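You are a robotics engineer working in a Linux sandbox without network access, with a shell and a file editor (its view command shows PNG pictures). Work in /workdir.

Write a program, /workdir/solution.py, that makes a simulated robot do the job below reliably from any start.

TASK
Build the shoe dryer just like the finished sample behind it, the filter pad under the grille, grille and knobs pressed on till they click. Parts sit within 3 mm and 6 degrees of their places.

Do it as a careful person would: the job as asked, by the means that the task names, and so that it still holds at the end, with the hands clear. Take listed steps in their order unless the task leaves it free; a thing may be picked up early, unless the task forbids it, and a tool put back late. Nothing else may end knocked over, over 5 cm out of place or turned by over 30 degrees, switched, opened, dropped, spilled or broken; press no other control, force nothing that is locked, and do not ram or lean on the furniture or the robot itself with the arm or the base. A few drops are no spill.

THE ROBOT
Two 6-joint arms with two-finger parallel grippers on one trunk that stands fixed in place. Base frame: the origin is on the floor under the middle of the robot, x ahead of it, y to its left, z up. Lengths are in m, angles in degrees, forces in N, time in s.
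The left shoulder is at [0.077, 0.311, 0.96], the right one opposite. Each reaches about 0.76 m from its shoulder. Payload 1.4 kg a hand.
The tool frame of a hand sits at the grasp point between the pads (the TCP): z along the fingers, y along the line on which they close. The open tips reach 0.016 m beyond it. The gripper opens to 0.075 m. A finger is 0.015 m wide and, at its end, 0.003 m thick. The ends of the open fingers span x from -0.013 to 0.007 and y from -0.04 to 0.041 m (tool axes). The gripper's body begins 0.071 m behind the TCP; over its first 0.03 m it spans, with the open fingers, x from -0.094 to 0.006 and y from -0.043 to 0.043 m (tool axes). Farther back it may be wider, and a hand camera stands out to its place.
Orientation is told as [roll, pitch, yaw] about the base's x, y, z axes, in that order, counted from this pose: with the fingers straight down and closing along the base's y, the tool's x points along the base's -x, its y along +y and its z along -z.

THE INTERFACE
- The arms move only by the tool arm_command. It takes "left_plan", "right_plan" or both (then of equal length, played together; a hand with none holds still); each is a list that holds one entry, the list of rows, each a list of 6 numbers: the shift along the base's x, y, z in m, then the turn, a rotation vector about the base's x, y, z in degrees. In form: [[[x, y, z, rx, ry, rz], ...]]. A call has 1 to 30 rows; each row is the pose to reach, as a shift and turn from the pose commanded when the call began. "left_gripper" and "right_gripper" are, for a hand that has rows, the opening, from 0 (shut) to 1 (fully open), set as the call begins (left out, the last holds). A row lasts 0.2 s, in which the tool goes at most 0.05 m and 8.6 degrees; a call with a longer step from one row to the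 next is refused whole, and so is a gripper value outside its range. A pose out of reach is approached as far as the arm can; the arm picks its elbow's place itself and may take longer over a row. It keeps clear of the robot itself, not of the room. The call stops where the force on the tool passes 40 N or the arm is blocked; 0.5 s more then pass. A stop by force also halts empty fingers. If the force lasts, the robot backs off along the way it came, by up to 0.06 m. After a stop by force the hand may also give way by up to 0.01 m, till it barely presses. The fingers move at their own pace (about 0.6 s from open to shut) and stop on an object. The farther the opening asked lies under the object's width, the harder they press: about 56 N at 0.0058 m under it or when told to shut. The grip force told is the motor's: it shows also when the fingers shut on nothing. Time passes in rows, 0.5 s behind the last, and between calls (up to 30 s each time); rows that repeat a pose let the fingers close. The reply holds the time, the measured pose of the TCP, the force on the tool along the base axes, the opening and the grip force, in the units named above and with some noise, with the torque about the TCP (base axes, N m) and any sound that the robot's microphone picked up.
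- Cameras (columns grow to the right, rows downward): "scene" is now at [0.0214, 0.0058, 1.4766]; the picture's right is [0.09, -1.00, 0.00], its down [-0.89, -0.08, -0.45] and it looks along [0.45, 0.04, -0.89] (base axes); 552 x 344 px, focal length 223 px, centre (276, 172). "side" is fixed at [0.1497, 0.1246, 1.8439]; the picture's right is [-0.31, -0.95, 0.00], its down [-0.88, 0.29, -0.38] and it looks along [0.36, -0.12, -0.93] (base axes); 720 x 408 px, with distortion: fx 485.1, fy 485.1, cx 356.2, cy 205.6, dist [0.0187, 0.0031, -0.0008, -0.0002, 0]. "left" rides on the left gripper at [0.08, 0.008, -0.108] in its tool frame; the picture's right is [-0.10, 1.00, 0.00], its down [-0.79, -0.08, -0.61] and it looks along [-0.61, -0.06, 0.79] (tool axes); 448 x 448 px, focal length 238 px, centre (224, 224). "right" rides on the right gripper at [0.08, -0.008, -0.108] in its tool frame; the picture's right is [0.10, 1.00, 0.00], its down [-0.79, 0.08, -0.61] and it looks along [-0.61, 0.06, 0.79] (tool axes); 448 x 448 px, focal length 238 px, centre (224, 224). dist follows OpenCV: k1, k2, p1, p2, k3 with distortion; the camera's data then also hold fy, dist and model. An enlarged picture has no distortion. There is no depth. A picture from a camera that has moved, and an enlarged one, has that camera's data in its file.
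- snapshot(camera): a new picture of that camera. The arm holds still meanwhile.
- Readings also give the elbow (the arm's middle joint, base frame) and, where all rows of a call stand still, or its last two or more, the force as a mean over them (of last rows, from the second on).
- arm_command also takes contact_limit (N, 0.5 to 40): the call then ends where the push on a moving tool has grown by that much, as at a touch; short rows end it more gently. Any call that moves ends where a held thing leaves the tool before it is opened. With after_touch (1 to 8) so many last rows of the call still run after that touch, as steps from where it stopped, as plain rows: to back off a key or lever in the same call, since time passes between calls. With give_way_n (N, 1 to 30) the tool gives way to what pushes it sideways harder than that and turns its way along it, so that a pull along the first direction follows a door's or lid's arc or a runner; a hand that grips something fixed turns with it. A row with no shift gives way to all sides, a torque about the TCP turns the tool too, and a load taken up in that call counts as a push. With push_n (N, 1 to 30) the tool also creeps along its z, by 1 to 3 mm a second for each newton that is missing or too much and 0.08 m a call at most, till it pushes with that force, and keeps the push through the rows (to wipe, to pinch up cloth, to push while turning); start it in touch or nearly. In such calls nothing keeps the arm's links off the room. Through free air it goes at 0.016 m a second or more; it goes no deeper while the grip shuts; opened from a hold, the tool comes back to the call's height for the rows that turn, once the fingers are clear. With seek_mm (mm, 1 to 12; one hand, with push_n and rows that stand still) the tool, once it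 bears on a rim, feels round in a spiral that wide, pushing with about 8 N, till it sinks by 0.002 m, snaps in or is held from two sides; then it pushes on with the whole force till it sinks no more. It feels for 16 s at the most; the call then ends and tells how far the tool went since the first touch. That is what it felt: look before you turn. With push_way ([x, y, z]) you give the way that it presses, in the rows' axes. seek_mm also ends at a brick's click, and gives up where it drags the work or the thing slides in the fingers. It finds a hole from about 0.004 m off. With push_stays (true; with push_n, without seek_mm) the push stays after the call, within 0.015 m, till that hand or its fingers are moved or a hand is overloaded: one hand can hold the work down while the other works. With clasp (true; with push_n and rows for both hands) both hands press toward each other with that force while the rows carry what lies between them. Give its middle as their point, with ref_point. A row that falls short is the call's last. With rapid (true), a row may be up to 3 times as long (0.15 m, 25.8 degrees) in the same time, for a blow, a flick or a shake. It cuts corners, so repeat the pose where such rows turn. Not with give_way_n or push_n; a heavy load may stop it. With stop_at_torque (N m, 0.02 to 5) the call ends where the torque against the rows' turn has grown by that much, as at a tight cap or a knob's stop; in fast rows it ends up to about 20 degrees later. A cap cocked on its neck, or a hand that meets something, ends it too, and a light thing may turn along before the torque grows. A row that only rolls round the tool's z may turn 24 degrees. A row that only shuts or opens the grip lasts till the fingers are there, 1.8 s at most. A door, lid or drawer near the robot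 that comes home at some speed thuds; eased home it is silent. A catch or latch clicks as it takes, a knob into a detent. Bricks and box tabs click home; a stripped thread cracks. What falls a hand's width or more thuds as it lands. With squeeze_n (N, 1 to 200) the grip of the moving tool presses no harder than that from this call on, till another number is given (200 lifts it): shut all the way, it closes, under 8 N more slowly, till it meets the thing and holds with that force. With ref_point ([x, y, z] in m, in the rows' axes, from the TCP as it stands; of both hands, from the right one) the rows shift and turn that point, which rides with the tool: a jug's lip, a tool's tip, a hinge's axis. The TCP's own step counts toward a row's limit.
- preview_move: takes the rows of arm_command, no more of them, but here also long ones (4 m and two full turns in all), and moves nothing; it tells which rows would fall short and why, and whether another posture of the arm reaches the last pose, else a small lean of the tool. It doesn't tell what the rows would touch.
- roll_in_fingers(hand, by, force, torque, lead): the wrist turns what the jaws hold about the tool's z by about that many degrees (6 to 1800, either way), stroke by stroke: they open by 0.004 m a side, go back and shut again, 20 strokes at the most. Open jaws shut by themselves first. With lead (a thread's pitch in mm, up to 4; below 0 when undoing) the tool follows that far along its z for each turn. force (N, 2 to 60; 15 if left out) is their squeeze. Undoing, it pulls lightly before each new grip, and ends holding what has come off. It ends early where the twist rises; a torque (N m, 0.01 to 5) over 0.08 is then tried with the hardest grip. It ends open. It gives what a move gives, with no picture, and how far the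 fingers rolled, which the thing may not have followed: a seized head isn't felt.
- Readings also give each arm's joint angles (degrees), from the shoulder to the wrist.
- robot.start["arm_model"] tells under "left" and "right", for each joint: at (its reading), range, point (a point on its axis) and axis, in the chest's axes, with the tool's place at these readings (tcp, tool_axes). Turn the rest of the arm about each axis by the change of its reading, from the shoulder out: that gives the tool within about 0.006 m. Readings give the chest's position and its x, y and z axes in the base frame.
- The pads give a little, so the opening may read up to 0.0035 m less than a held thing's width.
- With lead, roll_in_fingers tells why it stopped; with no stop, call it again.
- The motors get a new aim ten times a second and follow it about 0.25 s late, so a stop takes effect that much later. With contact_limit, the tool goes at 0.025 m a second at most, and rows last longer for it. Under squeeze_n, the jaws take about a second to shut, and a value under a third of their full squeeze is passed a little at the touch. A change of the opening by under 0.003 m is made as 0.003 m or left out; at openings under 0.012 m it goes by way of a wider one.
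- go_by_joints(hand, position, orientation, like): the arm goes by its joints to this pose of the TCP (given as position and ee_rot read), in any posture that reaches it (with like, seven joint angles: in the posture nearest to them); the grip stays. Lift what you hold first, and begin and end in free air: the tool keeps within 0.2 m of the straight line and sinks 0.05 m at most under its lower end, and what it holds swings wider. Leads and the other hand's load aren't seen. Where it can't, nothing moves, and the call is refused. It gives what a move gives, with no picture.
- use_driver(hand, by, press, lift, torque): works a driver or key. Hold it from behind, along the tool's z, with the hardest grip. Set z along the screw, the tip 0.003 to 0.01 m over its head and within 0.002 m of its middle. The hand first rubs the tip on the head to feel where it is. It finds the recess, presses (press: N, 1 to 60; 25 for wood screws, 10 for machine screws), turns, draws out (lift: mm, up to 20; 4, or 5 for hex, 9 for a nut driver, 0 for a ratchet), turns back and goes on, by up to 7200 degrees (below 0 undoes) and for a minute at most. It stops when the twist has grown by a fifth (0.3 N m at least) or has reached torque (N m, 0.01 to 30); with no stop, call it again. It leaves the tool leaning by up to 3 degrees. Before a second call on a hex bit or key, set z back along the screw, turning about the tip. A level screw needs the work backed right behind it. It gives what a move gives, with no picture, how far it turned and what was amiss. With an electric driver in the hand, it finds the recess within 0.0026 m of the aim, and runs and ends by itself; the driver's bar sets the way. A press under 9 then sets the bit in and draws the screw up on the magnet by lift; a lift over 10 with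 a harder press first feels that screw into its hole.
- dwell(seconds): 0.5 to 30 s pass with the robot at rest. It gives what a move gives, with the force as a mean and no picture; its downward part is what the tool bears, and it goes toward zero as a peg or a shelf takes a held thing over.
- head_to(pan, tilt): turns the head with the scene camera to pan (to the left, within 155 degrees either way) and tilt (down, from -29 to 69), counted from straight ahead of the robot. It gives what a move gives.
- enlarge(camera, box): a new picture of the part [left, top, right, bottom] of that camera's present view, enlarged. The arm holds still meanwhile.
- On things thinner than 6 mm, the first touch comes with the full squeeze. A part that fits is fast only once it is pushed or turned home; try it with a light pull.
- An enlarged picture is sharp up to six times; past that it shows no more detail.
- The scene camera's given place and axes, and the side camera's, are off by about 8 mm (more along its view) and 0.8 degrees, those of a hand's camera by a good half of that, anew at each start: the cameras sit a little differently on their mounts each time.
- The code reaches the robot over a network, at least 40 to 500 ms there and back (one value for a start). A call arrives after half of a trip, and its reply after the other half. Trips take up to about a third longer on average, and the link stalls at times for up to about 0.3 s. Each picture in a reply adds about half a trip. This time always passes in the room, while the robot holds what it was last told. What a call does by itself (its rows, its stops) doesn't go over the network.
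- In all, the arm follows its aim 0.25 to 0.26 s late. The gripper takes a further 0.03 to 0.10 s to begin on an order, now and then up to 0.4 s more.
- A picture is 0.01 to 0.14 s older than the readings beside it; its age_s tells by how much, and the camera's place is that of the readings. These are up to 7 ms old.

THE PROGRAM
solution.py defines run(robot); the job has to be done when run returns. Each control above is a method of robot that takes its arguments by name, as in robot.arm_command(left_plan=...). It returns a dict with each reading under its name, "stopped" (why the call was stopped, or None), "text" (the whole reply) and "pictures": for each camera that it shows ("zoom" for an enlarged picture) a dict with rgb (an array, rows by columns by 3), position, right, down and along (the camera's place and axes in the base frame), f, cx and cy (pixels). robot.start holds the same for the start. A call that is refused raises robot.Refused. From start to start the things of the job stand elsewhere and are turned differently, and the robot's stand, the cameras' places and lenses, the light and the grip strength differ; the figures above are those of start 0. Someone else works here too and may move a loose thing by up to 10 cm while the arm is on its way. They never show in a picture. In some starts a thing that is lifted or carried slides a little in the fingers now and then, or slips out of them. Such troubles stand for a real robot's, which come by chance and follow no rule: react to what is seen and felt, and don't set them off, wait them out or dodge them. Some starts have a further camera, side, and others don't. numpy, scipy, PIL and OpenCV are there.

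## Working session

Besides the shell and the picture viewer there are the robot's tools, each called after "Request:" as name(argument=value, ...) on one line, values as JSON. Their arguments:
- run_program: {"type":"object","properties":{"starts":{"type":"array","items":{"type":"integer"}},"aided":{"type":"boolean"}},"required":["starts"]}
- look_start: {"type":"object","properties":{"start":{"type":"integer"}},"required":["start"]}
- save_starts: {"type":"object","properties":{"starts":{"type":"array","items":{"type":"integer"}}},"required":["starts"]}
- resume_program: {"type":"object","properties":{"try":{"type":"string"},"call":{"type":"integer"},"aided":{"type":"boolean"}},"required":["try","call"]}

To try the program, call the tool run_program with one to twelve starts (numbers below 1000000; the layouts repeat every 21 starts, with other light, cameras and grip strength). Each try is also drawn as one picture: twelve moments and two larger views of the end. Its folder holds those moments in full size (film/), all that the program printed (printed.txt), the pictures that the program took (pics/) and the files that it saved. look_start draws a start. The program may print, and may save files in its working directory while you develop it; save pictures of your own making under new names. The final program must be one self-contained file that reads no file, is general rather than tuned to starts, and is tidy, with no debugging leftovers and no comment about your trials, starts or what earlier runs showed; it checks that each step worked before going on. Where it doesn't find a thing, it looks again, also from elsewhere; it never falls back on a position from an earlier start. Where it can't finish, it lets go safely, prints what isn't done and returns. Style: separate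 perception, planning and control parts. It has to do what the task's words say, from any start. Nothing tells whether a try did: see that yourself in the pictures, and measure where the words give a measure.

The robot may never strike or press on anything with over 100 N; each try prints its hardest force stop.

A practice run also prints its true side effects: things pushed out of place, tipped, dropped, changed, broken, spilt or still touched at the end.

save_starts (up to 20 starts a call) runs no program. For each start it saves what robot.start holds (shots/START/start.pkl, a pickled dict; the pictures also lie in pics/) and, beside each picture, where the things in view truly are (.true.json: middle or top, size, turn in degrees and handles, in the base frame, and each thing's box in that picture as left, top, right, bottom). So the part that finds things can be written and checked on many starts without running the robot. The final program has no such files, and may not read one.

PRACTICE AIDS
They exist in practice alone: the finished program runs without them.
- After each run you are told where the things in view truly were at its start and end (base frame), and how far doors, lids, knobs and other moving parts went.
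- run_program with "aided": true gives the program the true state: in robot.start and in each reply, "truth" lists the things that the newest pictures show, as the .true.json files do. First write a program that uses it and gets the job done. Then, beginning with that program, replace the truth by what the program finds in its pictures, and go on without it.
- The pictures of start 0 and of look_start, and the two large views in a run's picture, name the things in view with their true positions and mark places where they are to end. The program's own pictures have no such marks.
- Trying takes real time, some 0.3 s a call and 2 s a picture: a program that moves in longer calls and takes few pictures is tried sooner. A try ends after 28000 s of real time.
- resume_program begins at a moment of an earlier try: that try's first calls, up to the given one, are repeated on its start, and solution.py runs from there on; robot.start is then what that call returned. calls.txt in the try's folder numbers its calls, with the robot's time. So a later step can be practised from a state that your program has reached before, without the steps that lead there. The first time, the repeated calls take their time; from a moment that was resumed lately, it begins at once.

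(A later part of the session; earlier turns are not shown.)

View /workdir/v/a.png

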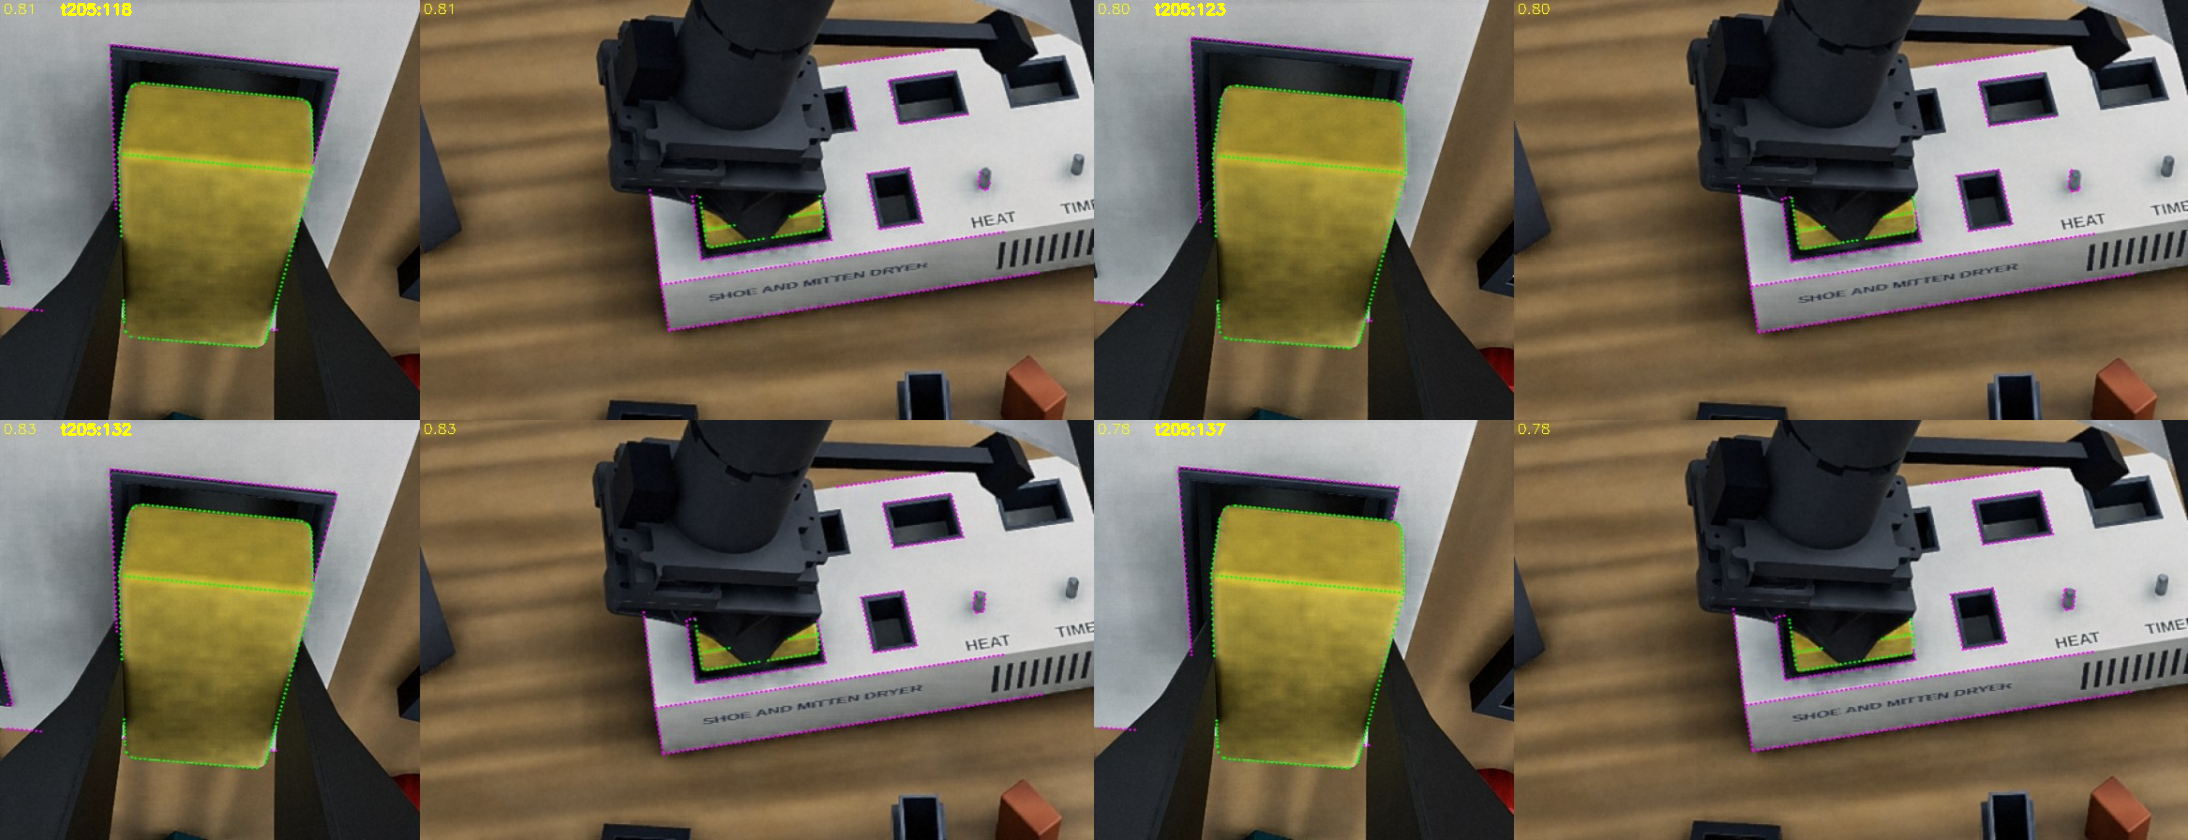

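```bash
cd /workdir && ls && wc -l src/*.py && cat dev/build.sh && ls runs | tail -15
```

```text
dev
log.txt
pics
runs
shots
solution.py
src
start0
v
   144 src/a_geometry.py
   267 src/b_models.py
   228 src/b_robot.py
   104 src/b_scene.py
   220 src/c_edges.py
   414 src/d_finding.py
   317 src/e_eyes.py
   454 src/g_planning.py
   510 src/h_control.py
  2658 total
#!/bin/bash
# build.sh [clean]  -> /workdir/solution.py
cd /workdir
cat src/[a-z]_*.py > solution.py
[ "$1" = clean ] || cat dev/debug.py >> solution.py
[ -n "$2" ] && cat "$2" >> solution.py
python3 -c "import solution" && wc -l solution.py
047_start209
047_start210
047_start211
053_start200
053_start204
053_start205
053_start307
053_start308
053_start333
053_start338
053_start346
053_start359
053_start374
053_start385
053_start387
```

```bash
cd /workdir && cat src/h_control.py | head -420
```

```text
# ======================================================================================================
# Control
# ======================================================================================================


class Setback(Exception):
    """A step didn't work out. The builder looks at the table anew and goes on from there."""


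class Arm:
    """Moves one arm to true poses."""

    def __init__(self, link, hand, model):
        self.link, self.hand, self.model = link, hand, model
        self.clicked = False
        self.start_over()

    def start_over(self):
        self.command, self.q = self.link.tool(self.hand), self.link.joints(self.hand)
        self.lags = []   # by how much the joints have stayed behind their commands hereabouts

    @property
    def aim(self):
        return self.model.tool(self.q)

    @property
    def tool(self):
        return self.model.tool(self.link.joints(self.hand))

    @property
    def opening(self):
        return self.link.opening(self.hand)

    @property
    def push(self):
        return self.link.reply[self.hand + "_ft_force"][2]

    def efforts(self, qs, pace, degrees):
        """How many rows each step between joint angles takes, at a pace and a turn per row.

        A nearly stretched arm swings if its elbow moves fast, though the hand's way is short.
        """
        tools = chain(self.model.side, qs)[-1]
        turns = Rotation.from_matrix(tools[1:, :3, :3] @ tools[:-1, :3, :3].swapaxes(1, 2)).magnitude()
        bending = abs(np.diff(1 / np.maximum(qs[:, 2] - STRAIGHT, 5 * DEG)))
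        ways = norm(np.diff(tools[:, :3, 3], axis=0))
        return np.max([ways / pace, turns / (degrees * DEG), bending / (0.025 * degrees)], axis=0) + 1e-9

    def send(self, qs, **options):
        self.q, lag = qs[-1], np.mean(self.lags[-4:], axis=0) if self.lags else 0
        qs = np.vstack([solve(self.model.side, self.command), self.model.within_reach(np.add(qs, lag))])
        counts = np.ceil(self.efforts(qs, 0.042, 7.5)).astype(int)
        qs = np.vstack([np.linspace(a, b, count + 1)[1:] for a, b, count in zip(qs, qs[1:], counts)])
        for poses in np.split(chain(self.model.side, qs)[-1], range(30, len(qs), 30)):
            rows = [(difference(self.command, T) / spread(1000, 1)).tolist() for T in poses]
            try:
                reply = self.link.call("arm_command", **{self.hand + "_plan": [rows]}, **options)
            except self.link.robot.Refused as refusal:
                raise Setback(f"a move was refused ({refusal})") from refusal
            self.command = poses[-1]
            self.clicked |= bool(re.search(r"heard:.*(snap|click)", reply["text"]))
            if reply["stopped"]:
                self.start_over()
                raise Setback(f"the {self.hand} arm was stopped ({reply['stopped']})")

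    def follow(self, path, pace):
        """Goes through joint angles, easing in and out, by at most `pace` a row."""
        path, rows, self.lags = np.vstack([self.q, path]), [], []
        for start, end in zip(path, path[1:]):
            effort = np.r_[0, np.cumsum(self.efforts(np.linspace(start, end, 40), pace, 6.5))]
            steps = np.r_[0.5, np.ones(int(effort[-1])), 0.5, 0.2]
            marks = np.cumsum(steps) / steps.sum() * effort[-1]
            rows.append(start + np.interp(marks, effort, np.linspace(0, 1, 40))[:, None] * (end - start))
        self.send(np.vstack(rows + [path[-1]] * 2))

    def line(self, start, end, pace):
        step = difference(start, end)
        count = int(max(norm(step[:3]) / pace, norm(step[3:]) / (3 * DEG))) + 1
        return self.model.joints(np.array([moved(start, step * min(k / count, 1)) for k in range(1, count + 2)]))

    def glide(self, T, pace=0.008):
        """Goes to a true pose in a straight line."""
        self.send(self.line(self.aim, T, pace))

    def come_to(self, T, way, tolerance):
        """Comes to a true pose along the direction `way`, till the readings are within a tolerance in x, y and z.

        Sticking joints don't follow small corrections, so each attempt makes the same run-up, and allows for the mean
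        lag of the earlier ones. The very first stops short, as the lag isn't known yet.
        """
        goal = self.model.tool(self.model.within_reach(self.model.joints(T)))
        for count in range(6):
            aim = goal if self.lags else shift(*-0.006 * way) @ goal
            start = shift(*-0.018 * way) @ aim
            self.send(np.vstack([self.line(self.aim, start, 0.01), self.line(start, aim, 0.005)]))
            if not is_near(self.link.tool(self.hand), self.command, 0.04, 12):
                raise Setback(f"the {self.hand} arm doesn't follow its command")
            self.lags.append(solve(self.model.side, self.command) - self.link.joints(self.hand))
            if (abs(difference(self.tool, goal)[:3]) < np.multiply(tolerance, 1 + max(count - 2, 0) / 3)).all():
                return

    def sink_to(self, level):
        """Lowers the tool to a level. Tells whether it got there; if it lands on something first, it rises again."""
        top = self.aim
        self.glide(shift(z=level - self.tool[2, 3]) @ top, 0.004)
        if self.tool[2, 3] < level + 0.004:
            return True
        self.glide(shift(z=0.01) @ top)
        return False

    def press_till_click(self, sideways):
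        """Presses down on what the hand bears on, harder and harder."""
        touching, per_newton = self.q, pressing(self.model.side, self.link.joints(self.hand), sideways)
        for force in range(3, 37, 3):
            if self.clicked or self.push > 33:
                break
            self.send(touching + np.minimum(force + np.arange(-2, 3), force)[:, None] * per_newton)
        self.send(np.linspace(self.q, touching, 6))

    def open(self, width):
        self.send([self.q] * 2, **{self.hand + "_gripper": float(min(width / FULL_OPENING, 1))})

    def shut(self, squeeze):
        self.send([self.q] * 6, squeeze_n=squeeze, **{self.hand + "_gripper": 0.0})


@dataclass
class Load:
    """A part in a hand."""
    arm: Arm
    kind: Kind
    hold: np.ndarray     # its pose in the tool's frame
    width: float
    planned: np.ndarray  # the hold that it was meant to have
    origin: np.ndarray   # the pose from which it was taken

    @property
    def held(self):
        return self.arm.opening > 0.6 * self.width - 0.002

    def check(self):
        if not self.held:
            raise Setback(f"the {self.kind.name} has left the fingers")


def attempt(step, *arguments):
    """Tells whether a step went through."""
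    try:
        step(*arguments)
    except Setback as setback:
        print(f"Setback: {setback}.")
        return False
    return True


class Builder:
    def __init__(self, robot):
        self.link = Link(robot)
        self.eyes = Eyes(self.link)
        self.arms = {hand: Arm(self.link, hand, model) for hand, model in self.eyes.models.items()}
        self.rests = {hand: parked(model) for hand, model in self.eyes.models.items()}
        self.working, self.load = [], None

    @property
    def scene(self):
        return self.eyes.scene

    # ---- getting about

    def obstacles(self, arm):
        other = [thing for hand in SIDES if hand != arm.hand for thing in self.eyes.arm_things(hand)]
        return Obstacles.of(self.scene, more=other)

    def travel(self, arm, q):
        if abs(q - arm.q).max() < 1.5 * DEG:
            return
        load = self.load if self.load and self.load.arm is arm else None
        body = laden(load.kind, load.hold, arm.opening) if load else hand_spheres(arm.opening)
        peril = (lambda tools: self.scene.peril(tools @ load.hold)) if load else None
        path = route(arm.model, arm.q, q, body, self.obstacles(arm), peril) if self.scene else [arm.q, q]
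        if path is None:
            raise Setback("there is no clear way for the arm")
        arm.follow(path[1:], 0.028 if load else 0.038)
        if load:
            load.check()

    def back_off(self, arm):
        if self.load and self.load.arm is arm and self.load.held:
            arm.glide(shift(z=LIFT) @ arm.aim)
        elif abs(self.rests[arm.hand] - arm.q).max() > 1.5 * DEG:
            arm.open(arm.opening + 0.008)
            arm.glide(shift(*-0.045 * approach_of(arm.aim)) @ arm.aim)

    def put_away(self):
        load = self.load
        if load and load.held:
            self.check_hold()
            place = resting_place(self.scene, load.arm.model, load.kind, load.hold, load.width, load.arm.tool)
            self.put_down(load.origin if place is None else place)
        self.load = None
        for hand, arm in self.arms.items():
            self.travel(arm, self.rests[hand])

    def park(self, troubled=False):
        """Gets both hands empty and out of the way, from whatever state they are in."""
        for _ in range(4):
            for arm in self.arms.values() if troubled else ():
                attempt(self.back_off, arm)
            troubled = not attempt(self.put_away)
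            if not troubled:
                return
        raise Setback("the arms can't get clear")

    # ---- getting to know the table

    def prepare(self):
        self.park()
        pan, tilt = self.link.reply["head pan, tilt"]
        for turn in (0, 10, -10, 35, -35, 70, -70):
            if turn:
                self.eyes.aim_head(pan + turn, tilt)
            if self.eyes.discover():
                break
        else:
            raise Setback("the base and its sample aren't in sight")
        for hand, arm in self.arms.items():
            self.rests[hand] = out_of_sight(arm.model, self.scene.work_points, self.eyes.head_pose)
        self.park()
        self.eyes.survey()
        self.park(not attempt(self.look_past_arms))
        for arm in self.arms.values():
            self.park(not attempt(self.calibrate, arm))
            if len(arm.model.sightings) >= 3:
                self.working.append(arm)
        for arm in self.working:
            arm.model.outset = arm.model.errors[9:11] - np.mean([other.model.drift for other in self.working], axis=0)
        self.park(not attempt(self.look_by_hand))
        self.scene.spots = table_spots(self.scene)

    def calibrate(self, arm):
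        views = []
        for q in viewpoints(arm.model, self.scene.base[:3, 3], self.obstacles(arm), 11):
            if len(arm.model.sightings) < 7:
                self.travel(arm, q)
                views.append(self.eyes.calibrate(arm.hand))
        if arm.model.sightings:
            self.eyes.find_fingertips(arm.hand, views)

    def look_past_arms(self):
        """Looks for missing parts where the parked arms hide the table."""
        points, eye = self.scene.work_points, self.eyes.head_pose
        for hand, arm in self.arms.items():
            behind = points[hidden_by_arm(arm.model, arm.q, points, eye)]
            if self.scene.missing() and len(behind):
                self.travel(arm, out_of_sight(arm.model, behind, eye, swings=(95, 40, 0, -30)))
                self.eyes.survey()
                self.travel(arm, self.rests[hand])

    def look_by_hand(self):
        """Looks for missing parts with the hands' cameras."""
        for x, y in itertools.product((0, -0.2, 0.2, -0.4, 0.4), (0.12, -0.1)):
            target = apply(self.scene.base, np.array([[x, y, -0.04]]))[0]
            for arm in sorted(self.working, key=lambda arm: norm(shoulder_of(arm.model.side)[:3, 3] - target))[:1]:
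                for q in viewpoints(arm.model, target, self.obstacles(arm), 2):
                    if self.scene.missing():
                        self.travel(arm, q)
                        self.eyes.search_by_hand(arm.hand)
                self.travel(arm, self.rests[arm.hand])

    def inspect(self, part):
        """Looks at a doubtful part with the head and with a hand."""
        eyes, point = self.eyes, middle_of(part.kind.shape, part.T)
        above = eyes.surroundings(eyes.head, point, part.kind)
        options = lookouts(self.scene.things([part]), [arm.model for arm in self.working], point, above.T[:3, 3],
                           [self.obstacles(arm) for arm in self.working])
        if options:
            number, q = options[(part.unseen + len(self.scene.phantoms)) % min(len(options), 3)]
            self.travel(self.working[number], q)
            eyes.examine(self.working[number].hand, part, above)
        else:
            self.scene.dismiss(part)

    # ---- handling one part

    def confirm(self, arm, part, reach):
        """Updates a part's pose from the hand's camera. Tells whether it was seen."""
        T = self.eyes.part_on_table(arm.hand, part, reach)
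        if T is not None:
            before, part.T = part.T, T
            if not is_near(T, before, 0.012, 20):
                raise Setback(f"the {part.kind.name} stands otherwise than planned")
        return T is not None

    def reach_for(self, arm, move):
        """Brings the open fingers round a part."""
        part, opening = move.part, opening_for(move.width, PICK_GAP)
        arm.open(opening)
        self.travel(arm, arm.model.joints(backed_off(part.kind, part.T, part.T @ move.grasp)))
        if not self.confirm(arm, part, 0.015):
            part.unseen, part.doubtful = part.unseen + 1, True
            if part.unseen < 3:
                raise Setback(f"the {part.kind.name} isn't where it was")

        # With little room beside the fingers, they are lined up just over the part first.
        gap = (opening - move.width) / 2
        tight = gap < 0.005
        over, way = (shift(z=0.013), -np.array(UP)) if tight else (np.eye(4), approach_of(part.T @ move.grasp))
        for count in range(5):
            arm.come_to(over @ part.T @ move.grasp, way, [min(gap / 4, 0.0015)] * 2 + [0.0018])
            self.confirm(arm, part, 0.004)
            error = difference(arm.tool, over @ part.T @ move.grasp)
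            if (abs(error[:3] @ arm.tool[:3, :3]) < np.array([0.003, gap / 2.5, 0.003]) * (1 + count / 5)).all():
                if not tight or arm.sink_to((part.T @ move.grasp)[2, 3]):
                    return
        raise Setback(f"the fingers don't get round the {part.kind.name}")

    def pick(self, arm, move):
        part, kind, scene = move.part, move.part.kind, self.scene
        self.reach_for(arm, move)
        hold = squared(inv(arm.tool) @ part.T, move.grasp, move.skewed)
        arm.shut(kind.squeeze)
        if not (0.4 if move.skewed else 0.7) * move.width - 0.002 < arm.opening < move.width + 0.004:
            part.doubtful = True
            arm.open(opening_for(move.width, PICK_GAP))
            raise Setback(f"the {kind.name} isn't in the fingers as planned")
        scene.remove(part)
        self.load = Load(arm, kind, hold, arm.opening, inv(move.grasp), part.T)
        arm.glide(shift(z=LIFT + scene.sunk(part)) @ arm.aim)
        self.check_hold(range(-45, 46, 9) if move.skewed else (0,))

    def check_hold(self, turns=(0,)):
        load = self.load
        load.check()
        hold = self.eyes.hold_of(load.arm.hand, load.kind, load.hold, turns)
        if hold is not None:
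            load.hold = hold

    def has_room(self, place, seating=False):
        """Tells whether the load can be brought to a place, even if it has shifted in the fingers."""
        load = self.load
        if seating and load.kind.drop:
            place = shift(z=0.002) @ place
        costs = placing_costs(self.scene, load.arm.model, load.kind, load.hold, load.width, place[None], seating)
        return is_near(inv(load.hold), inv(load.planned), 0.005, 6) or np.isfinite(costs[0])

    def need_room(self, place, seating=False):
        if not self.has_room(place, seating):
            raise Setback(f"the {self.load.kind.name} has shifted too far in the fingers")

    def put_down(self, place):
        """Stands the load about as at `place`."""
        load, arm, kind = self.load, self.load.arm, self.load.kind
        level = kind.shape.lowest(place)
        self.travel(arm, arm.model.joints(shift(z=LIFT) @ place @ inv(load.hold)))
        self.check_hold()
        as_held = arm.tool @ load.hold
        T = levelled(kind, as_held, level)
        if not (is_near(T, as_held, np.inf, 30) and self.has_room(T)):
            T = shift(z=level - kind.shape.lowest(as_held)) @ as_held
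        arm.come_to(shift(z=0.003) @ T @ inv(load.hold), -np.array(UP), [0.004, 0.004, 0.009])
        arm.glide(shift(z=T[2, 3] - (arm.tool @ load.hold)[2, 3] - 0.006) @ arm.aim, 0.004)
        part = self.release(levelled(kind, arm.tool @ load.hold, self.scene.level), PICK_GAP)
        part.doubtful = not (kind.is_upright(load.origin) and kind.is_upright(as_held))

    def release(self, T, gap):
        load, arm = self.load, self.load.arm
        part = Part(load.kind, T)
        self.scene.parts.append(part)
        self.load = None
        arm.open(opening_for(load.width + 0.001, gap))
        arm.glide(backed_off(load.kind, T, arm.aim))
        return part

    def sight(self, seat, learn=False):
        """The load's pose and the pose that it is to have in the seat."""
        load = self.load
        load.check()
        seen = self.eyes.at_seat(load.arm.hand, seat, hold=load.hold, learn=learn)
        if seen is None:
            raise Setback(f"the {load.kind.name} can't be made out in the fingers")
        T, goal, load.hold = seen
        self.need_room(goal, seating=True)
        return T, goal

    def line_up(self, seat, offset, learn):
        """Brings the load just over its seat's rim, till the cameras find it in line. Returns its height."""
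        arm, kind = self.load.arm, self.load.kind
        over = shift(*offset, kind.entry + 0.004)
        (T, goal), aims = self.sight(seat, learn), []
        for count in range(8):
            error = difference(T, over @ goal)
            error[5] *= not kind.is_round
            aim = moved(T, error) @ inv(T) @ arm.tool

            # The joints' play scatters where the load comes to rest, so aims that nearly agree are averaged.
            aims = [other for other in aims[-2:] if count > 1 and is_near(other, aim, 0.003, 1.5)] + [aim]
            aim = moved(aim, np.mean([difference(aim, other) for other in aims], axis=0))
            if arm.model.slack(arm.model.joints(aim)) < -4 * DEG:
                break
            arm.come_to(aim, -np.array(UP), [0.0005, 0.0005, 0.002])
            T, goal = self.sight(seat)
            off = difference(over @ goal, T)
            in_line = norm(off[:2]) < (0.8 + 0.25 * count) * MM and abs(off[2]) < 0.003
            if in_line and is_near(T, goal, np.inf, 1.5 + 0.3 * count, kind.is_round):
                return T[2, 3] - goal[2, 3]
        raise Setback(f"the {kind.name} can't be lined up with its seat")

    def lower(self, height, count):
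        """Lowers the load into its seat. Tells whether it went home."""
        arm, kind = self.load.arm, self.load.kind
        top, start, way = arm.aim, arm.tool[2, 3], height - kind.drop
        arm.clicked = False
        if kind.drop:
            arm.glide(shift(z=-way - 0.002) @ top, 0.004)
            return start - arm.tool[2, 3] > way - 0.004
        on_rim = max(kind.entry - (0.003 if kind.clicks else 0.007), 0.005)
        for beyond in np.arange(0.008, 0.03 if kind.clicks else 0.06, 0.012):
            stopped = not attempt(arm.glide, shift(z=-way - beyond) @ top, 0.004)
            left = way - (start - arm.tool[2, 3])
            near = left < (on_rim if kind.clicks else 0.0015)
```

```bash
cd /workdir && sed -n 420,520p src/h_control.py; cat src/b_models.py | sed -n 1,270p
```

```text
            near = left < (on_rim if kind.clicks else 0.0015)
            if near or stopped or (left > on_rim and beyond > 0.015) or arm.push > 16:
                break
        if kind.clicks and near and not stopped:
            attempt(arm.press_till_click, 0.65 + 0.15 * count)
        arm.glide(shift(z=arm.tool[2, 3] - start - 0.005) @ top, 0.015)
        return arm.clicked if kind.clicks else left < 0.0035

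    def is_in(self, seat):
        """Looks whether the whole foot of a load that is to fall the rest of its way has entered its seat."""
        load = self.load
        seen = self.eyes.at_seat(load.arm.hand, seat, hold=load.hold)
        return seen is None or np.sort(apply(seen[0], load.kind.shape.corners)[:, 2])[3] < self.scene.base[2, 3] - MM

    def insert(self, seat, place):
        load, arm, kind = self.load, self.load.arm, self.load.kind
        self.need_room(place, seating=True)
        self.travel(arm, arm.model.joints(shift(z=kind.entry + LIFT - kind.drop) @ place @ inv(load.hold)))

        # A slanting hand pushes forward as it bears on a rim, and the likeliest error is one of depth in its view.
        behind, (x, y) = -1.2 * MM * arm.aim[:2, 2], unit(arm.model.camera(arm.q)[:2, 2]) * 1.4 * MM
        for count, offset in enumerate([(0, 0), (-x, -y), (x, y), (-x, -y), (-y, x), (y, -x)]):
            height = self.line_up(seat, behind + offset, learn=count == 0)
            hover = arm.aim
            if self.lower(height, count) and (not kind.drop or self.is_in(seat)):
                break
            arm.glide(shift(z=0.015) @ hover)
        else:
            raise Setback(f"the {kind.name} doesn't go home")
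        part = self.release(self.scene.home(seat, arm.tool @ load.hold), RELEASE_GAP)
        seen = self.eyes.at_seat(arm.hand, seat, part=part)
        if seen is None and not kind.clicks:
            self.scene.remove(part)
            raise Setback(f"the {kind.name} isn't seen in its seat")
        if not (kind.clicks or is_seated(kind, *seen[:2])):
            part.T, part.doubtful = seen[0], True
            raise Setback(f"the {kind.name} doesn't sit right")
        seat.part = part

    def carry_out(self, move):
        self.pick(self.working[move.arm], move)
        if move.seat:
            self.insert(move.seat, move.place)
        else:
            kind = move.part.kind
            place = levelled(kind, move.place @ move.grasp @ self.load.hold, kind.shape.lowest(move.place))
            self.need_room(place)
            self.put_down(place)
            self.scene.stops.append((kind, place))

    # ---- the whole job

    def build(self):
        self.prepare()
        scene, idle = self.scene, 0
        for _ in range(MOST_MOVES):
            if not scene.open_seats or not self.working or idle == 4:
                return
            for part in [part for part in scene.loose if part.doubtful]:
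                self.park(not attempt(self.inspect, part))
            move, missing = next_move(scene, [arm.model for arm in self.working]), len(scene.missing())
            idle = 0 if move else idle + 1
            if idle == 3:
                scene.phantoms.clear()
            if move and not attempt(self.carry_out, move):
                scene.failures.append((move.part.kind, move.part.T @ move.grasp, move.place @ move.grasp))
                self.park(troubled=True)
            self.park()
            self.eyes.survey()
            if len(scene.missing()) > (missing if move else 0):
                self.park(not (attempt(self.look_past_arms) and attempt(self.look_by_hand)))

    def finish(self, troubled):
        """Lets go of what is still held, takes the hands away and tells what isn't done."""
        if not attempt(self.park, troubled) and self.load:
            attempt(self.load.arm.open, self.load.width + 2 * PICK_GAP)
        if not self.scene:
            print("Not done: nothing is assembled.")
        elif self.scene.open_seats:
            print("Not done: " + ", ".join(seat.kind.name for seat in self.scene.open_seats) + ".")
        else:
            print("The shoe dryer is built.")


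def run(robot):
    builder, built = Builder(robot), False
    try:
        built = attempt(builder.build)
    except Exception as problem:   # whatever has gone wrong, the hands have to be got clear
        print(f"Stopping: {problem!r}.")
    builder.finish(troubled=not built)
# ======================================================================================================
# Models: the parts, the dryer base and the robot
# ======================================================================================================


SHARP, SMOOTH, RIDGE, LINE, DARK, VENT = range(6)


def hull_edges(hull):
    """The ends of a convex hull's edges, each with the normals of its two faces."""
    normals = hull.equations[:, :3]
    for a, (corners, neighbours) in enumerate(zip(hull.simplices, hull.neighbors)):
        for k, b in enumerate(neighbours):
            if b > a and normals[a] @ normals[b] < 0.99999:
                yield hull.points[np.delete(corners, k)], normals[[a, b]]


class Shape:
    """Convex solids and markings (given in mm), kept as the edges that a camera can see of them.

    The edges of `sharp` solids show as outlines and as creases, those of `smooth` solids only as outlines, and those
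    of `ridges` only as creases. `lines`, `dark` patches and rows of `vents` are (polygon, face normal) pairs.
    `pits` holds the (width, depth, x, y) of holes in the plane z = 0.
    """

    def __init__(self, sharp=(), smooth=(), ridges=(), lines=(), dark=(), vents=(), pits=()):
        edges, self.solids, self.planes, self.pits = [], [], [], np.reshape(pits, (-1, 4)) * MM
        for role, bodies in ((SHARP, sharp), (SMOOTH, smooth), (RIDGE, ridges)):
            for hull in (ConvexHull(points * MM) for points in bodies):
                edges += [(ends, pair, role if pair[0] @ pair[1] < 0.8 else SMOOTH) for ends, pair in hull_edges(hull)]
                if role != RIDGE:
                    self.solids.append(hull.points[hull.vertices])
                    self.planes.append(hull.equations[np.unique(hull.equations.round(4), axis=0, return_index=True)[1]])
        for role, markings in ((LINE, lines), (DARK, dark), (VENT, vents)):
            for polygon, normal in markings:
                sense = 1 if np.cross(polygon[1] - polygon[0], polygon[2] - polygon[1]) @ normal > 0 else -1
                corners = polygon[::sense] * MM
                edges += [(ends, [normal, normal], role) for ends in zip(corners, np.roll(corners, -1, axis=0))]
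        self.ends, self.normals, self.roles = map(np.array, zip(*edges))
        self.points = np.vstack(self.solids)
        self.low, self.high = self.points.min(0), self.points.max(0)
        self.middle = (self.low + self.high) / 2
        self.radius = norm(self.points - self.middle).max()

    def lowest(self, T):
        return apply(T, self.points)[..., 2].min(-1)

    def encloses(self, points, depth):
        """Which points lie deeper than that in its solids, and not in one of its pits."""
        inside = np.any([(points @ planes[:, :3].T + planes[:, 3]).max(1) < -depth for planes in self.planes], axis=0)
        in_pit = (abs(points[:, None, :2] - self.pits[:, 2:]) < self.pits[:, :2] / 2 + depth).all(2).any(1)
        return inside & ~(in_pit & (points[:, 2] > -SOCKET_DEPTH * MM - depth))

    @cached_property
    def corners(self):
        return np.array(list(itertools.product(*zip(self.low, self.high))))

    @cached_property
    def skin(self):
        """Points about 1 cm apart on the boxes round its solids."""
        points = []
        for solid in self.solids:
            low, high = solid.min(0), solid.max(0)
            marks = [np.linspace(a, b, 2 + int((b - a) / 0.016)) for a, b in zip(low, high)]
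            grid = np.array(list(itertools.product(*marks)))
            points.append(grid[((grid == low) | (grid == high)).sum(1) >= 2])
        return np.vstack(points)


UP = (0, 0, 1)
FULL_OPENING = 0.075
PINCH = 0.009        # how far beyond the TCP the fingers hold a part
SPIGOT = 14          # height of a duct's narrow top, which a nozzle's collar slips over
BASE_HEIGHT = 50
SOCKET_DEPTH = 20

# The base's frame lies in the middle of its top: x to the right and y to the back, seen from the front.
DUCT_SOCKETS = [(x, 30.2) for x in (-93, -31, 31, 93)]
WELL, SLOT = (-70, -31.7), (0, -31.7)
PINS = [(48, -31.7), (98, -31.7)]
OPENINGS = [(38.6, 30.6, *p) for p in DUCT_SOCKETS] + [(67.1, 39.1, *WELL), (22.8, 34.9, *SLOT)]
HOUSING = cuboid(249.8, 123.7, -46, 0)
BASE = Shape(sharp=[HOUSING], smooth=[cylinder(2.85, 0, 12, *p, sides=12) for p in PINS],
             dark=[(rect(w, d, 0.5, x, y), UP) for w, d, x, y in OPENINGS], pits=np.array(OPENINGS) - [4, 4, 0, 0])
SAMPLE = Shape(sharp=[HOUSING], dark=[(rect(72, 44, 6, *WELL), UP)]
               + [(rect(3.2, 27, -61.9, 51.3 + 7 * i, -23.5)[:, [0, 2, 1]], (0, -1, 0)) for i in range(9)])


def duct_shape(height):
    body = np.vstack([rect(29.2, 21.2, 0), cuboid(31.85, 23.9, 2.8, height - SPIGOT)])
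    return Shape(sharp=[body, cuboid(26, 18, height - SPIGOT, height)], dark=[(rect(23, 15, height), UP)])


def shoe_shape():
    profile = [(9.8, 17), (-9.7, 17), (-31, 31.5), (-31, 38.5), (-28, 42.7), (5.7, 42.7), (9.8, 37.7)]
    return Shape(sharp=[cuboid(34, 26, 0, 16)], smooth=[rounded(prism(profile, 28, 0), 3)],
                 vents=[(rect(20, 2.4, 46, 0, 6 * i - 23), UP) for i in range(5)])


def mitten_shape():
    half = [(14.4, 18.3), (17.9, 35.8), (15.1, 50.2), (9.6, 55)]
    head = rounded(prism(half + [(-x, z) for x, z in half], 15.8, 1), 3)
    vents = [(rect(2.4, 23.2, side * 11.2, 6 * i - 9, 37.5)[:, [0, 2, 1]], (0, side, 0))
             for side in (-1, 1) for i in range(4)]
    return Shape(sharp=[cuboid(34, 26, 0, 15.8)], smooth=[head], vents=vents)


def block_shape(w, d, h, r):
    inset = r * (1 - np.sqrt(0.5))
    return Shape(smooth=[rounded(cuboid(w - 2 * r, d - 2 * r, r, h - r), r)],
                 ridges=[cuboid(w - 2 * inset, d - 2 * inset, inset, h - inset)])


def grille_shape():
    return Shape(sharp=[cuboid(72, 43.8, 0, 11.8)], lines=[(rect(58.2, 29.8, 11.8), UP)])


@dataclass(eq=False)
class Kind:
    """A kind of part. Its frame lies in the middle of its foot, z upward."""
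    name: str
    shape: Shape
    colour: str
    grips: list            # (closing axis, width in mm, pinch point in mm, cost)
    turns: int = 2         # it looks the same after a full turn divided by this
    flips: bool = False    # it looks the same upside down
    entry: float = 0       # how far it slides in or on before it is seated
    drop: float = 0        # how much of that way it falls, since the fingers can't follow
    squeeze: float = 200
    clicks: bool = False

    @property
    def is_round(self):
        return self.turns > 2

    @property
    def flip(self):
        return shift(z=self.shape.high[2]) @ rot(0, np.pi)

    @cached_property
    def twins(self):
        """Poses in its own frame in which it looks the same."""
        turns = rot(2, np.arange(self.turns) * 2 * np.pi / self.turns)
        return np.concatenate([turns, turns @ self.flip]) if self.flips else turns

    def uprightness(self, T):
        return (T @ self.twins)[:, 2, 2].max()

    def is_upright(self, T):
        return self.uprightness(T) > np.cos(10 * DEG)

    def rest_like(self, T):
        """The way of resting that is nearest to the pose T."""
        rests = np.concatenate([rest @ self.twins for rest in self.rests])
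        return rests[(rests[:, 2, :3] @ T[2, :3]).argmax()]

    def tools(self, skews, tilts, pinch=PINCH):
        """Tool poses on it, in its own frame, with its width between the fingers and the cost of each."""
        tilts, grips = rot(1, np.pi + np.array(tilts) * DEG) @ shift(z=-pinch), {}
        for (axis, width, point, cost), twin, side, skew in itertools.product(self.grips, self.twins, (0, 180), skews):
            hand = twin @ shift(*np.array(point) * MM) @ rot(2, (side + skew + 90 * (axis == "x")) * DEG)
            ahead, aside, _ = apply(inv(hand), self.shape.skin).T
            span = 2 * abs(aside[ahead < 0.02]).max() if skew else width * MM
            if not skew or span < FULL_OPENING - 0.008:
                grips[tuple(hand[:3, [1, 3]].ravel().round(4) + 0.0)] = hand @ tilts, span, cost + abs(skew) / 20
        tools, widths, costs = zip(*grips.values())
        costs = np.repeat(costs, len(tilts)) + (pinch - PINCH) / 0.003
        return np.concatenate(tools), np.repeat(widths, len(tilts)), costs

    @cached_property
    def grasps(self):
        return self.tools([0], range(0, 360, 5))

    @cached_property
    def far_grasps(self):
        """Grasps that are askew or shallow: only good for fetching it from where no other reaches."""
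        skews = [0] if self.is_round else [-42, -30, -16, 0, 16, 30, 42]
        sets = [self.tools(skews, range(-70, -15, 3)), self.tools(skews, range(-68, -44), PINCH + 0.005)]
        return tuple(map(np.concatenate, zip(*sets)))

    def stances(self, ups, apart):
        """Its poses on a level top, middle over the origin, with each direction up that isn't like an earlier one."""
        chosen, poses = np.empty((0, 3)), []
        for up in ups:
            if (self.twins[:, :3, :3] @ up @ chosen.T).max(initial=-1) < np.cos(apart * DEG):
                chosen, T = np.vstack([chosen, up]), twist(np.r_[0, 0, 0, turn_between(up, UP)])
                poses.append(shift(*-(T[:2, :3] @ self.shape.middle), -self.shape.lowest(T)) @ T)
        return poses

    @cached_property
    def rests(self):
        """The ways in which it can lie on a level top and not tip over at a touch, upright first."""
        centre = np.mean([solid.mean(0) for solid in self.shape.solids], axis=0)
        faces = -ConvexHull(self.shape.points).equations[:, :3]
        ups = np.vstack([faces, directions(20000)])
        heights = ((centre - self.shape.points) @ ups.T).max(0)
        steady = [ups[k] for k in np.argsort(heights[:len(faces)])
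                  if heights[ups @ ups[k] > np.cos(14 * DEG)].min() > heights[k] - 1e-6]
        return self.stances([UP, *steady], 21)

    @cached_property
    def leans(self):
        """The ways in which it can lean on other things."""
        return self.stances(directions(400), 14)


def across(x, y, z, cost=0.0):
    return [("x", x, (0, 0, z), cost), ("y", y, (0, 0, z), cost)]


def duct(name, height, best):
    grips = across(32, 24, best) + across(32, 24, height - 21, 0.25) + across(32, 24, height - 7, 0.9)
    return Kind(name, duct_shape(height), "grey", grips, entry=0.02)


def knob(name, colour):
    shape = Shape(sharp=[cylinder(13.6, 0, 18)], dark=[(circle(4, 0), (0, 0, -1))])
    grips = [("x", 27.6, (0, 0, 12.5), 0), ("x", 27.6, (0, 0, 5.5), 1)]
    return Kind(name, shape, colour, grips, turns=24, entry=0.011, clicks=True)


DUCTS = LONG_DUCT, SHORT_DUCT = duct("long duct", 134, 86), duct("short duct", 94, 58)
SHOE = Kind("shoe nozzle", shoe_shape(), "orange",
            [("x", 34, (0, -3, 31), 0), ("y", 47, (0, -10.5, 36), 0.1), ("x", 34, (0, -25, 38), 0.8),
             ("x", 34, (0, 5, 38), 0.8), ("y", 47, (9, -10.5, 37), 0.9), ("y", 47, (-9, -10.5, 37), 0.9),
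             ("x", 34, (0, -14, 28), 1.2)], turns=1, entry=0.014)
SHOE_REVERSED = shift(y=-0.022) @ rot(2, np.pi)   # from above, it looks nearly the same like this
MITTEN = Kind("mitten nozzle", mitten_shape(), "teal",
              [*across(42, 22, 36), ("x", 39, (0, 0, 47), 0.8), ("y", 22, (0, 0, 51), 0.6),
               ("y", 22, (12, 0, 46), 0.8)], entry=0.014)
PAD = Kind("filter pad", block_shape(60, 31.9, 18.1, 2.5), "yellow", across(60, 32, 16) + [("y", 32, (18, 0, 16), 1.2)],
           flips=True, entry=0.02, drop=0.014, squeeze=8)
CEDAR = Kind("cedar block", block_shape(16, 27.9, 45, 1.6), "brown",
             across(16, 28, 35) + across(16, 28, 42, 0.7) + [("x", 16, (0, 7, 41), 0.9), ("y", 28, (5, 0, 36), 1)],
             flips=True, entry=0.02)
GRILLE = Kind("filter grille", grille_shape(), "grey",
              [("y", 44, (0, 0, 11), 0), ("x", 72, (0, 0, 11), 1.2), ("y", 44, (22, 0, 11), 1.6),
               ("y", 44, (22, 0, 1), 1.6)], entry=0.002, clicks=True)
HEAT_KNOB, TIMER_KNOB = knob("heat knob", "red"), knob("timer knob", "blue")
DRYER_BASE = Kind("dryer base", BASE, "whitish", [], turns=1)
SAMPLE_BASE = Kind("sample's base", SAMPLE, "white", [], turns=1)

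# Boxes of hue (degrees), saturation and value, in pictures that are balanced on the white base.
COLOURS = {
    "grey": [((-180, 180), (0, 0.17), (0, 0.6)), ((190, 290), (0, 0.45), (0, 0.72)),
             ((-180, 180), (0, 0.4), (0, 0.15))],
    "orange": [((14, 34), (0.62, 1), (0.2, 1)), ((25, 44), (0.55, 1), (0.88, 1))],
    "teal": [((172, 202), (0.35, 1), (0.04, 1)), ((172, 202), (0.18, 1), (0.8, 1))],
    "yellow": [((44, 68), (0.4, 1), (0.2, 1))],
    "brown": [((6, 23), (0.42, 1), (0.05, 0.9))],
    "red": [((-20, 7), (0.45, 1), (0.08, 1)), ((-20, 5), (0.2, 1), (0.8, 1))],
    "blue": [((207, 245), (0.4, 1), (0.1, 1)), ((207, 245), (0.2, 1), (0.8, 1))],
    "white": [((-180, 180), (0, 0.17), (0.45, 1))],
    "whitish": [((-180, 180), (0, 0.17), (0.45, 1)), ((175, 250), (0, 0.35), (0.45, 1))],   # not yet balanced
}
# The hands' cameras also see the parts in deep shade and, at a flat angle, with glare.
SHADE_AND_GLARE = {
    "orange": [((4, 22), (0.75, 1), (0, 0.7))],
    "teal": [((162, 202), (0.35, 1), (0, 0.4))],
    "yellow": [((37, 68), (0.55, 1), (0, 0.7)), ((44, 68), (0.14, 1), (0.55, 1))],
    "brown": [((2, 23), (0.55, 1), (0, 0.4))],
    "red": [((-22, 9), (0.55, 1), (0, 0.4)), ((-30, 0), (0.1, 1), (0.7, 1))],
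    "blue": [((207, 250), (0.5, 1), (0, 0.4)), ((207, 245), (0.2, 1), (0.7, 1))],
}
HAND_COLOURS = {name: boxes + SHADE_AND_GLARE.get(name, []) for name, boxes in COLOURS.items()}
```

```bash
cd /workdir && grep -E 'lower|Setback' runs/053_start205/log.txt | cut -c1-220 | head -50; echo; grep -hE 'lower' runs/053_*/log.txt runs/046_*/log.txt | grep -i pad | cut -c1-200 | head -60
```

```text
[81] lower 25.4 15:6.9/5,3N False [-0.1 0.2]
[85] >> Setback: the filter pad has shifted too far in the fingers.
[119] lower 23.5 11:4.7/5,1N False [-0. 0.5]
[133] lower 23.8 12:4.5/5,1N False [-0.9 0.2]
[150] lower 25.6 15:6.3/4,1N False [-0.2 -1.4]
[165] lower 25.1 14:5.8/5,2N False [0.1 0.4]
[175] lower 23.8 12:4.5/3,1N False [1.6 0.5]
[189] lower 24.6 13:5.1/5,1N False [-0.7 -0.6]
[190] >> Setback: the filter pad doesn't go home.
[230] lower 23.7 11:6.4/4,2N True [-0.5 -0.3]
[271] lower 6.3 15:4.8/6,2N 24:5.1/9,2N 34:5.8/10,2N 43:6.3/12,3N 53:6.9/15,5N 62:7.8/19,2N 15:5.6/3,2N 11:5.6/2,1N True [-0.1 0.4]
[310] lower 16.6 25:4.6/11,1N 37:5.1/16,1N 11:4.0/4,2N False [-0.4 -0.2]
[322] lower 14.8 23:3.8/10,1N 35:4.2/16,1N 9:3.2/4,0N False [-0.2 -0.7]
[344] lower 14.0 22:12.5/6,1N 29:13.0/7,1N 37:13.9/12,0N 45:14.3/13,4N 52:14.6/16,4N 60:15.6/19,3N 22:13.6/3,0N 18:13.7/3,1N True [1.1 0.5]
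[382] lower 15.8 25:14.9/6,1N 32:15.4/10,1N 39:15.9/11,2N 47:16.4/14,5N 54:16.5/15,3N 61:16.9/19,4N 69:18.3/22,4N 25:16.1/5,2N 22:16.1/3,2N True [0.1 -0.6]
[421] lower 24.4 33:24.3/5,2N 30:24.1/3,2N True [-0. 0.3]
[460] lower 24.9 34:24.9/5,1N 31:24.7/2,1N True [-0.6 0.5]
[515] lower 22.3 29:23.0/4,1N 27:22.7/2,1N True [0.3 0.2]
[553] lower 16.0 23:16.6/2,1N 20:16.5/2,0N True [1.7 -0.2]
[598] lower 16.7 24:15.9/3,0N 20:15.8/1,0N True [3.5 0.3]
[632] lower 23.9 32:23.7/4,1N 28:23.5/2,1N True [1.3 0.2]
[673] lower 24.1 32:24.0/5,1N 29:23.9/3,1N True [0.3 -0.7]
[725] lower 19.4 29:18.7/3,2N 25:18.5/-0,2N True [2.5 -0.]
[768] lower 16.7 24:16.6/4,5N 21:16.7/1,2N True [0.8 -0.6]
```

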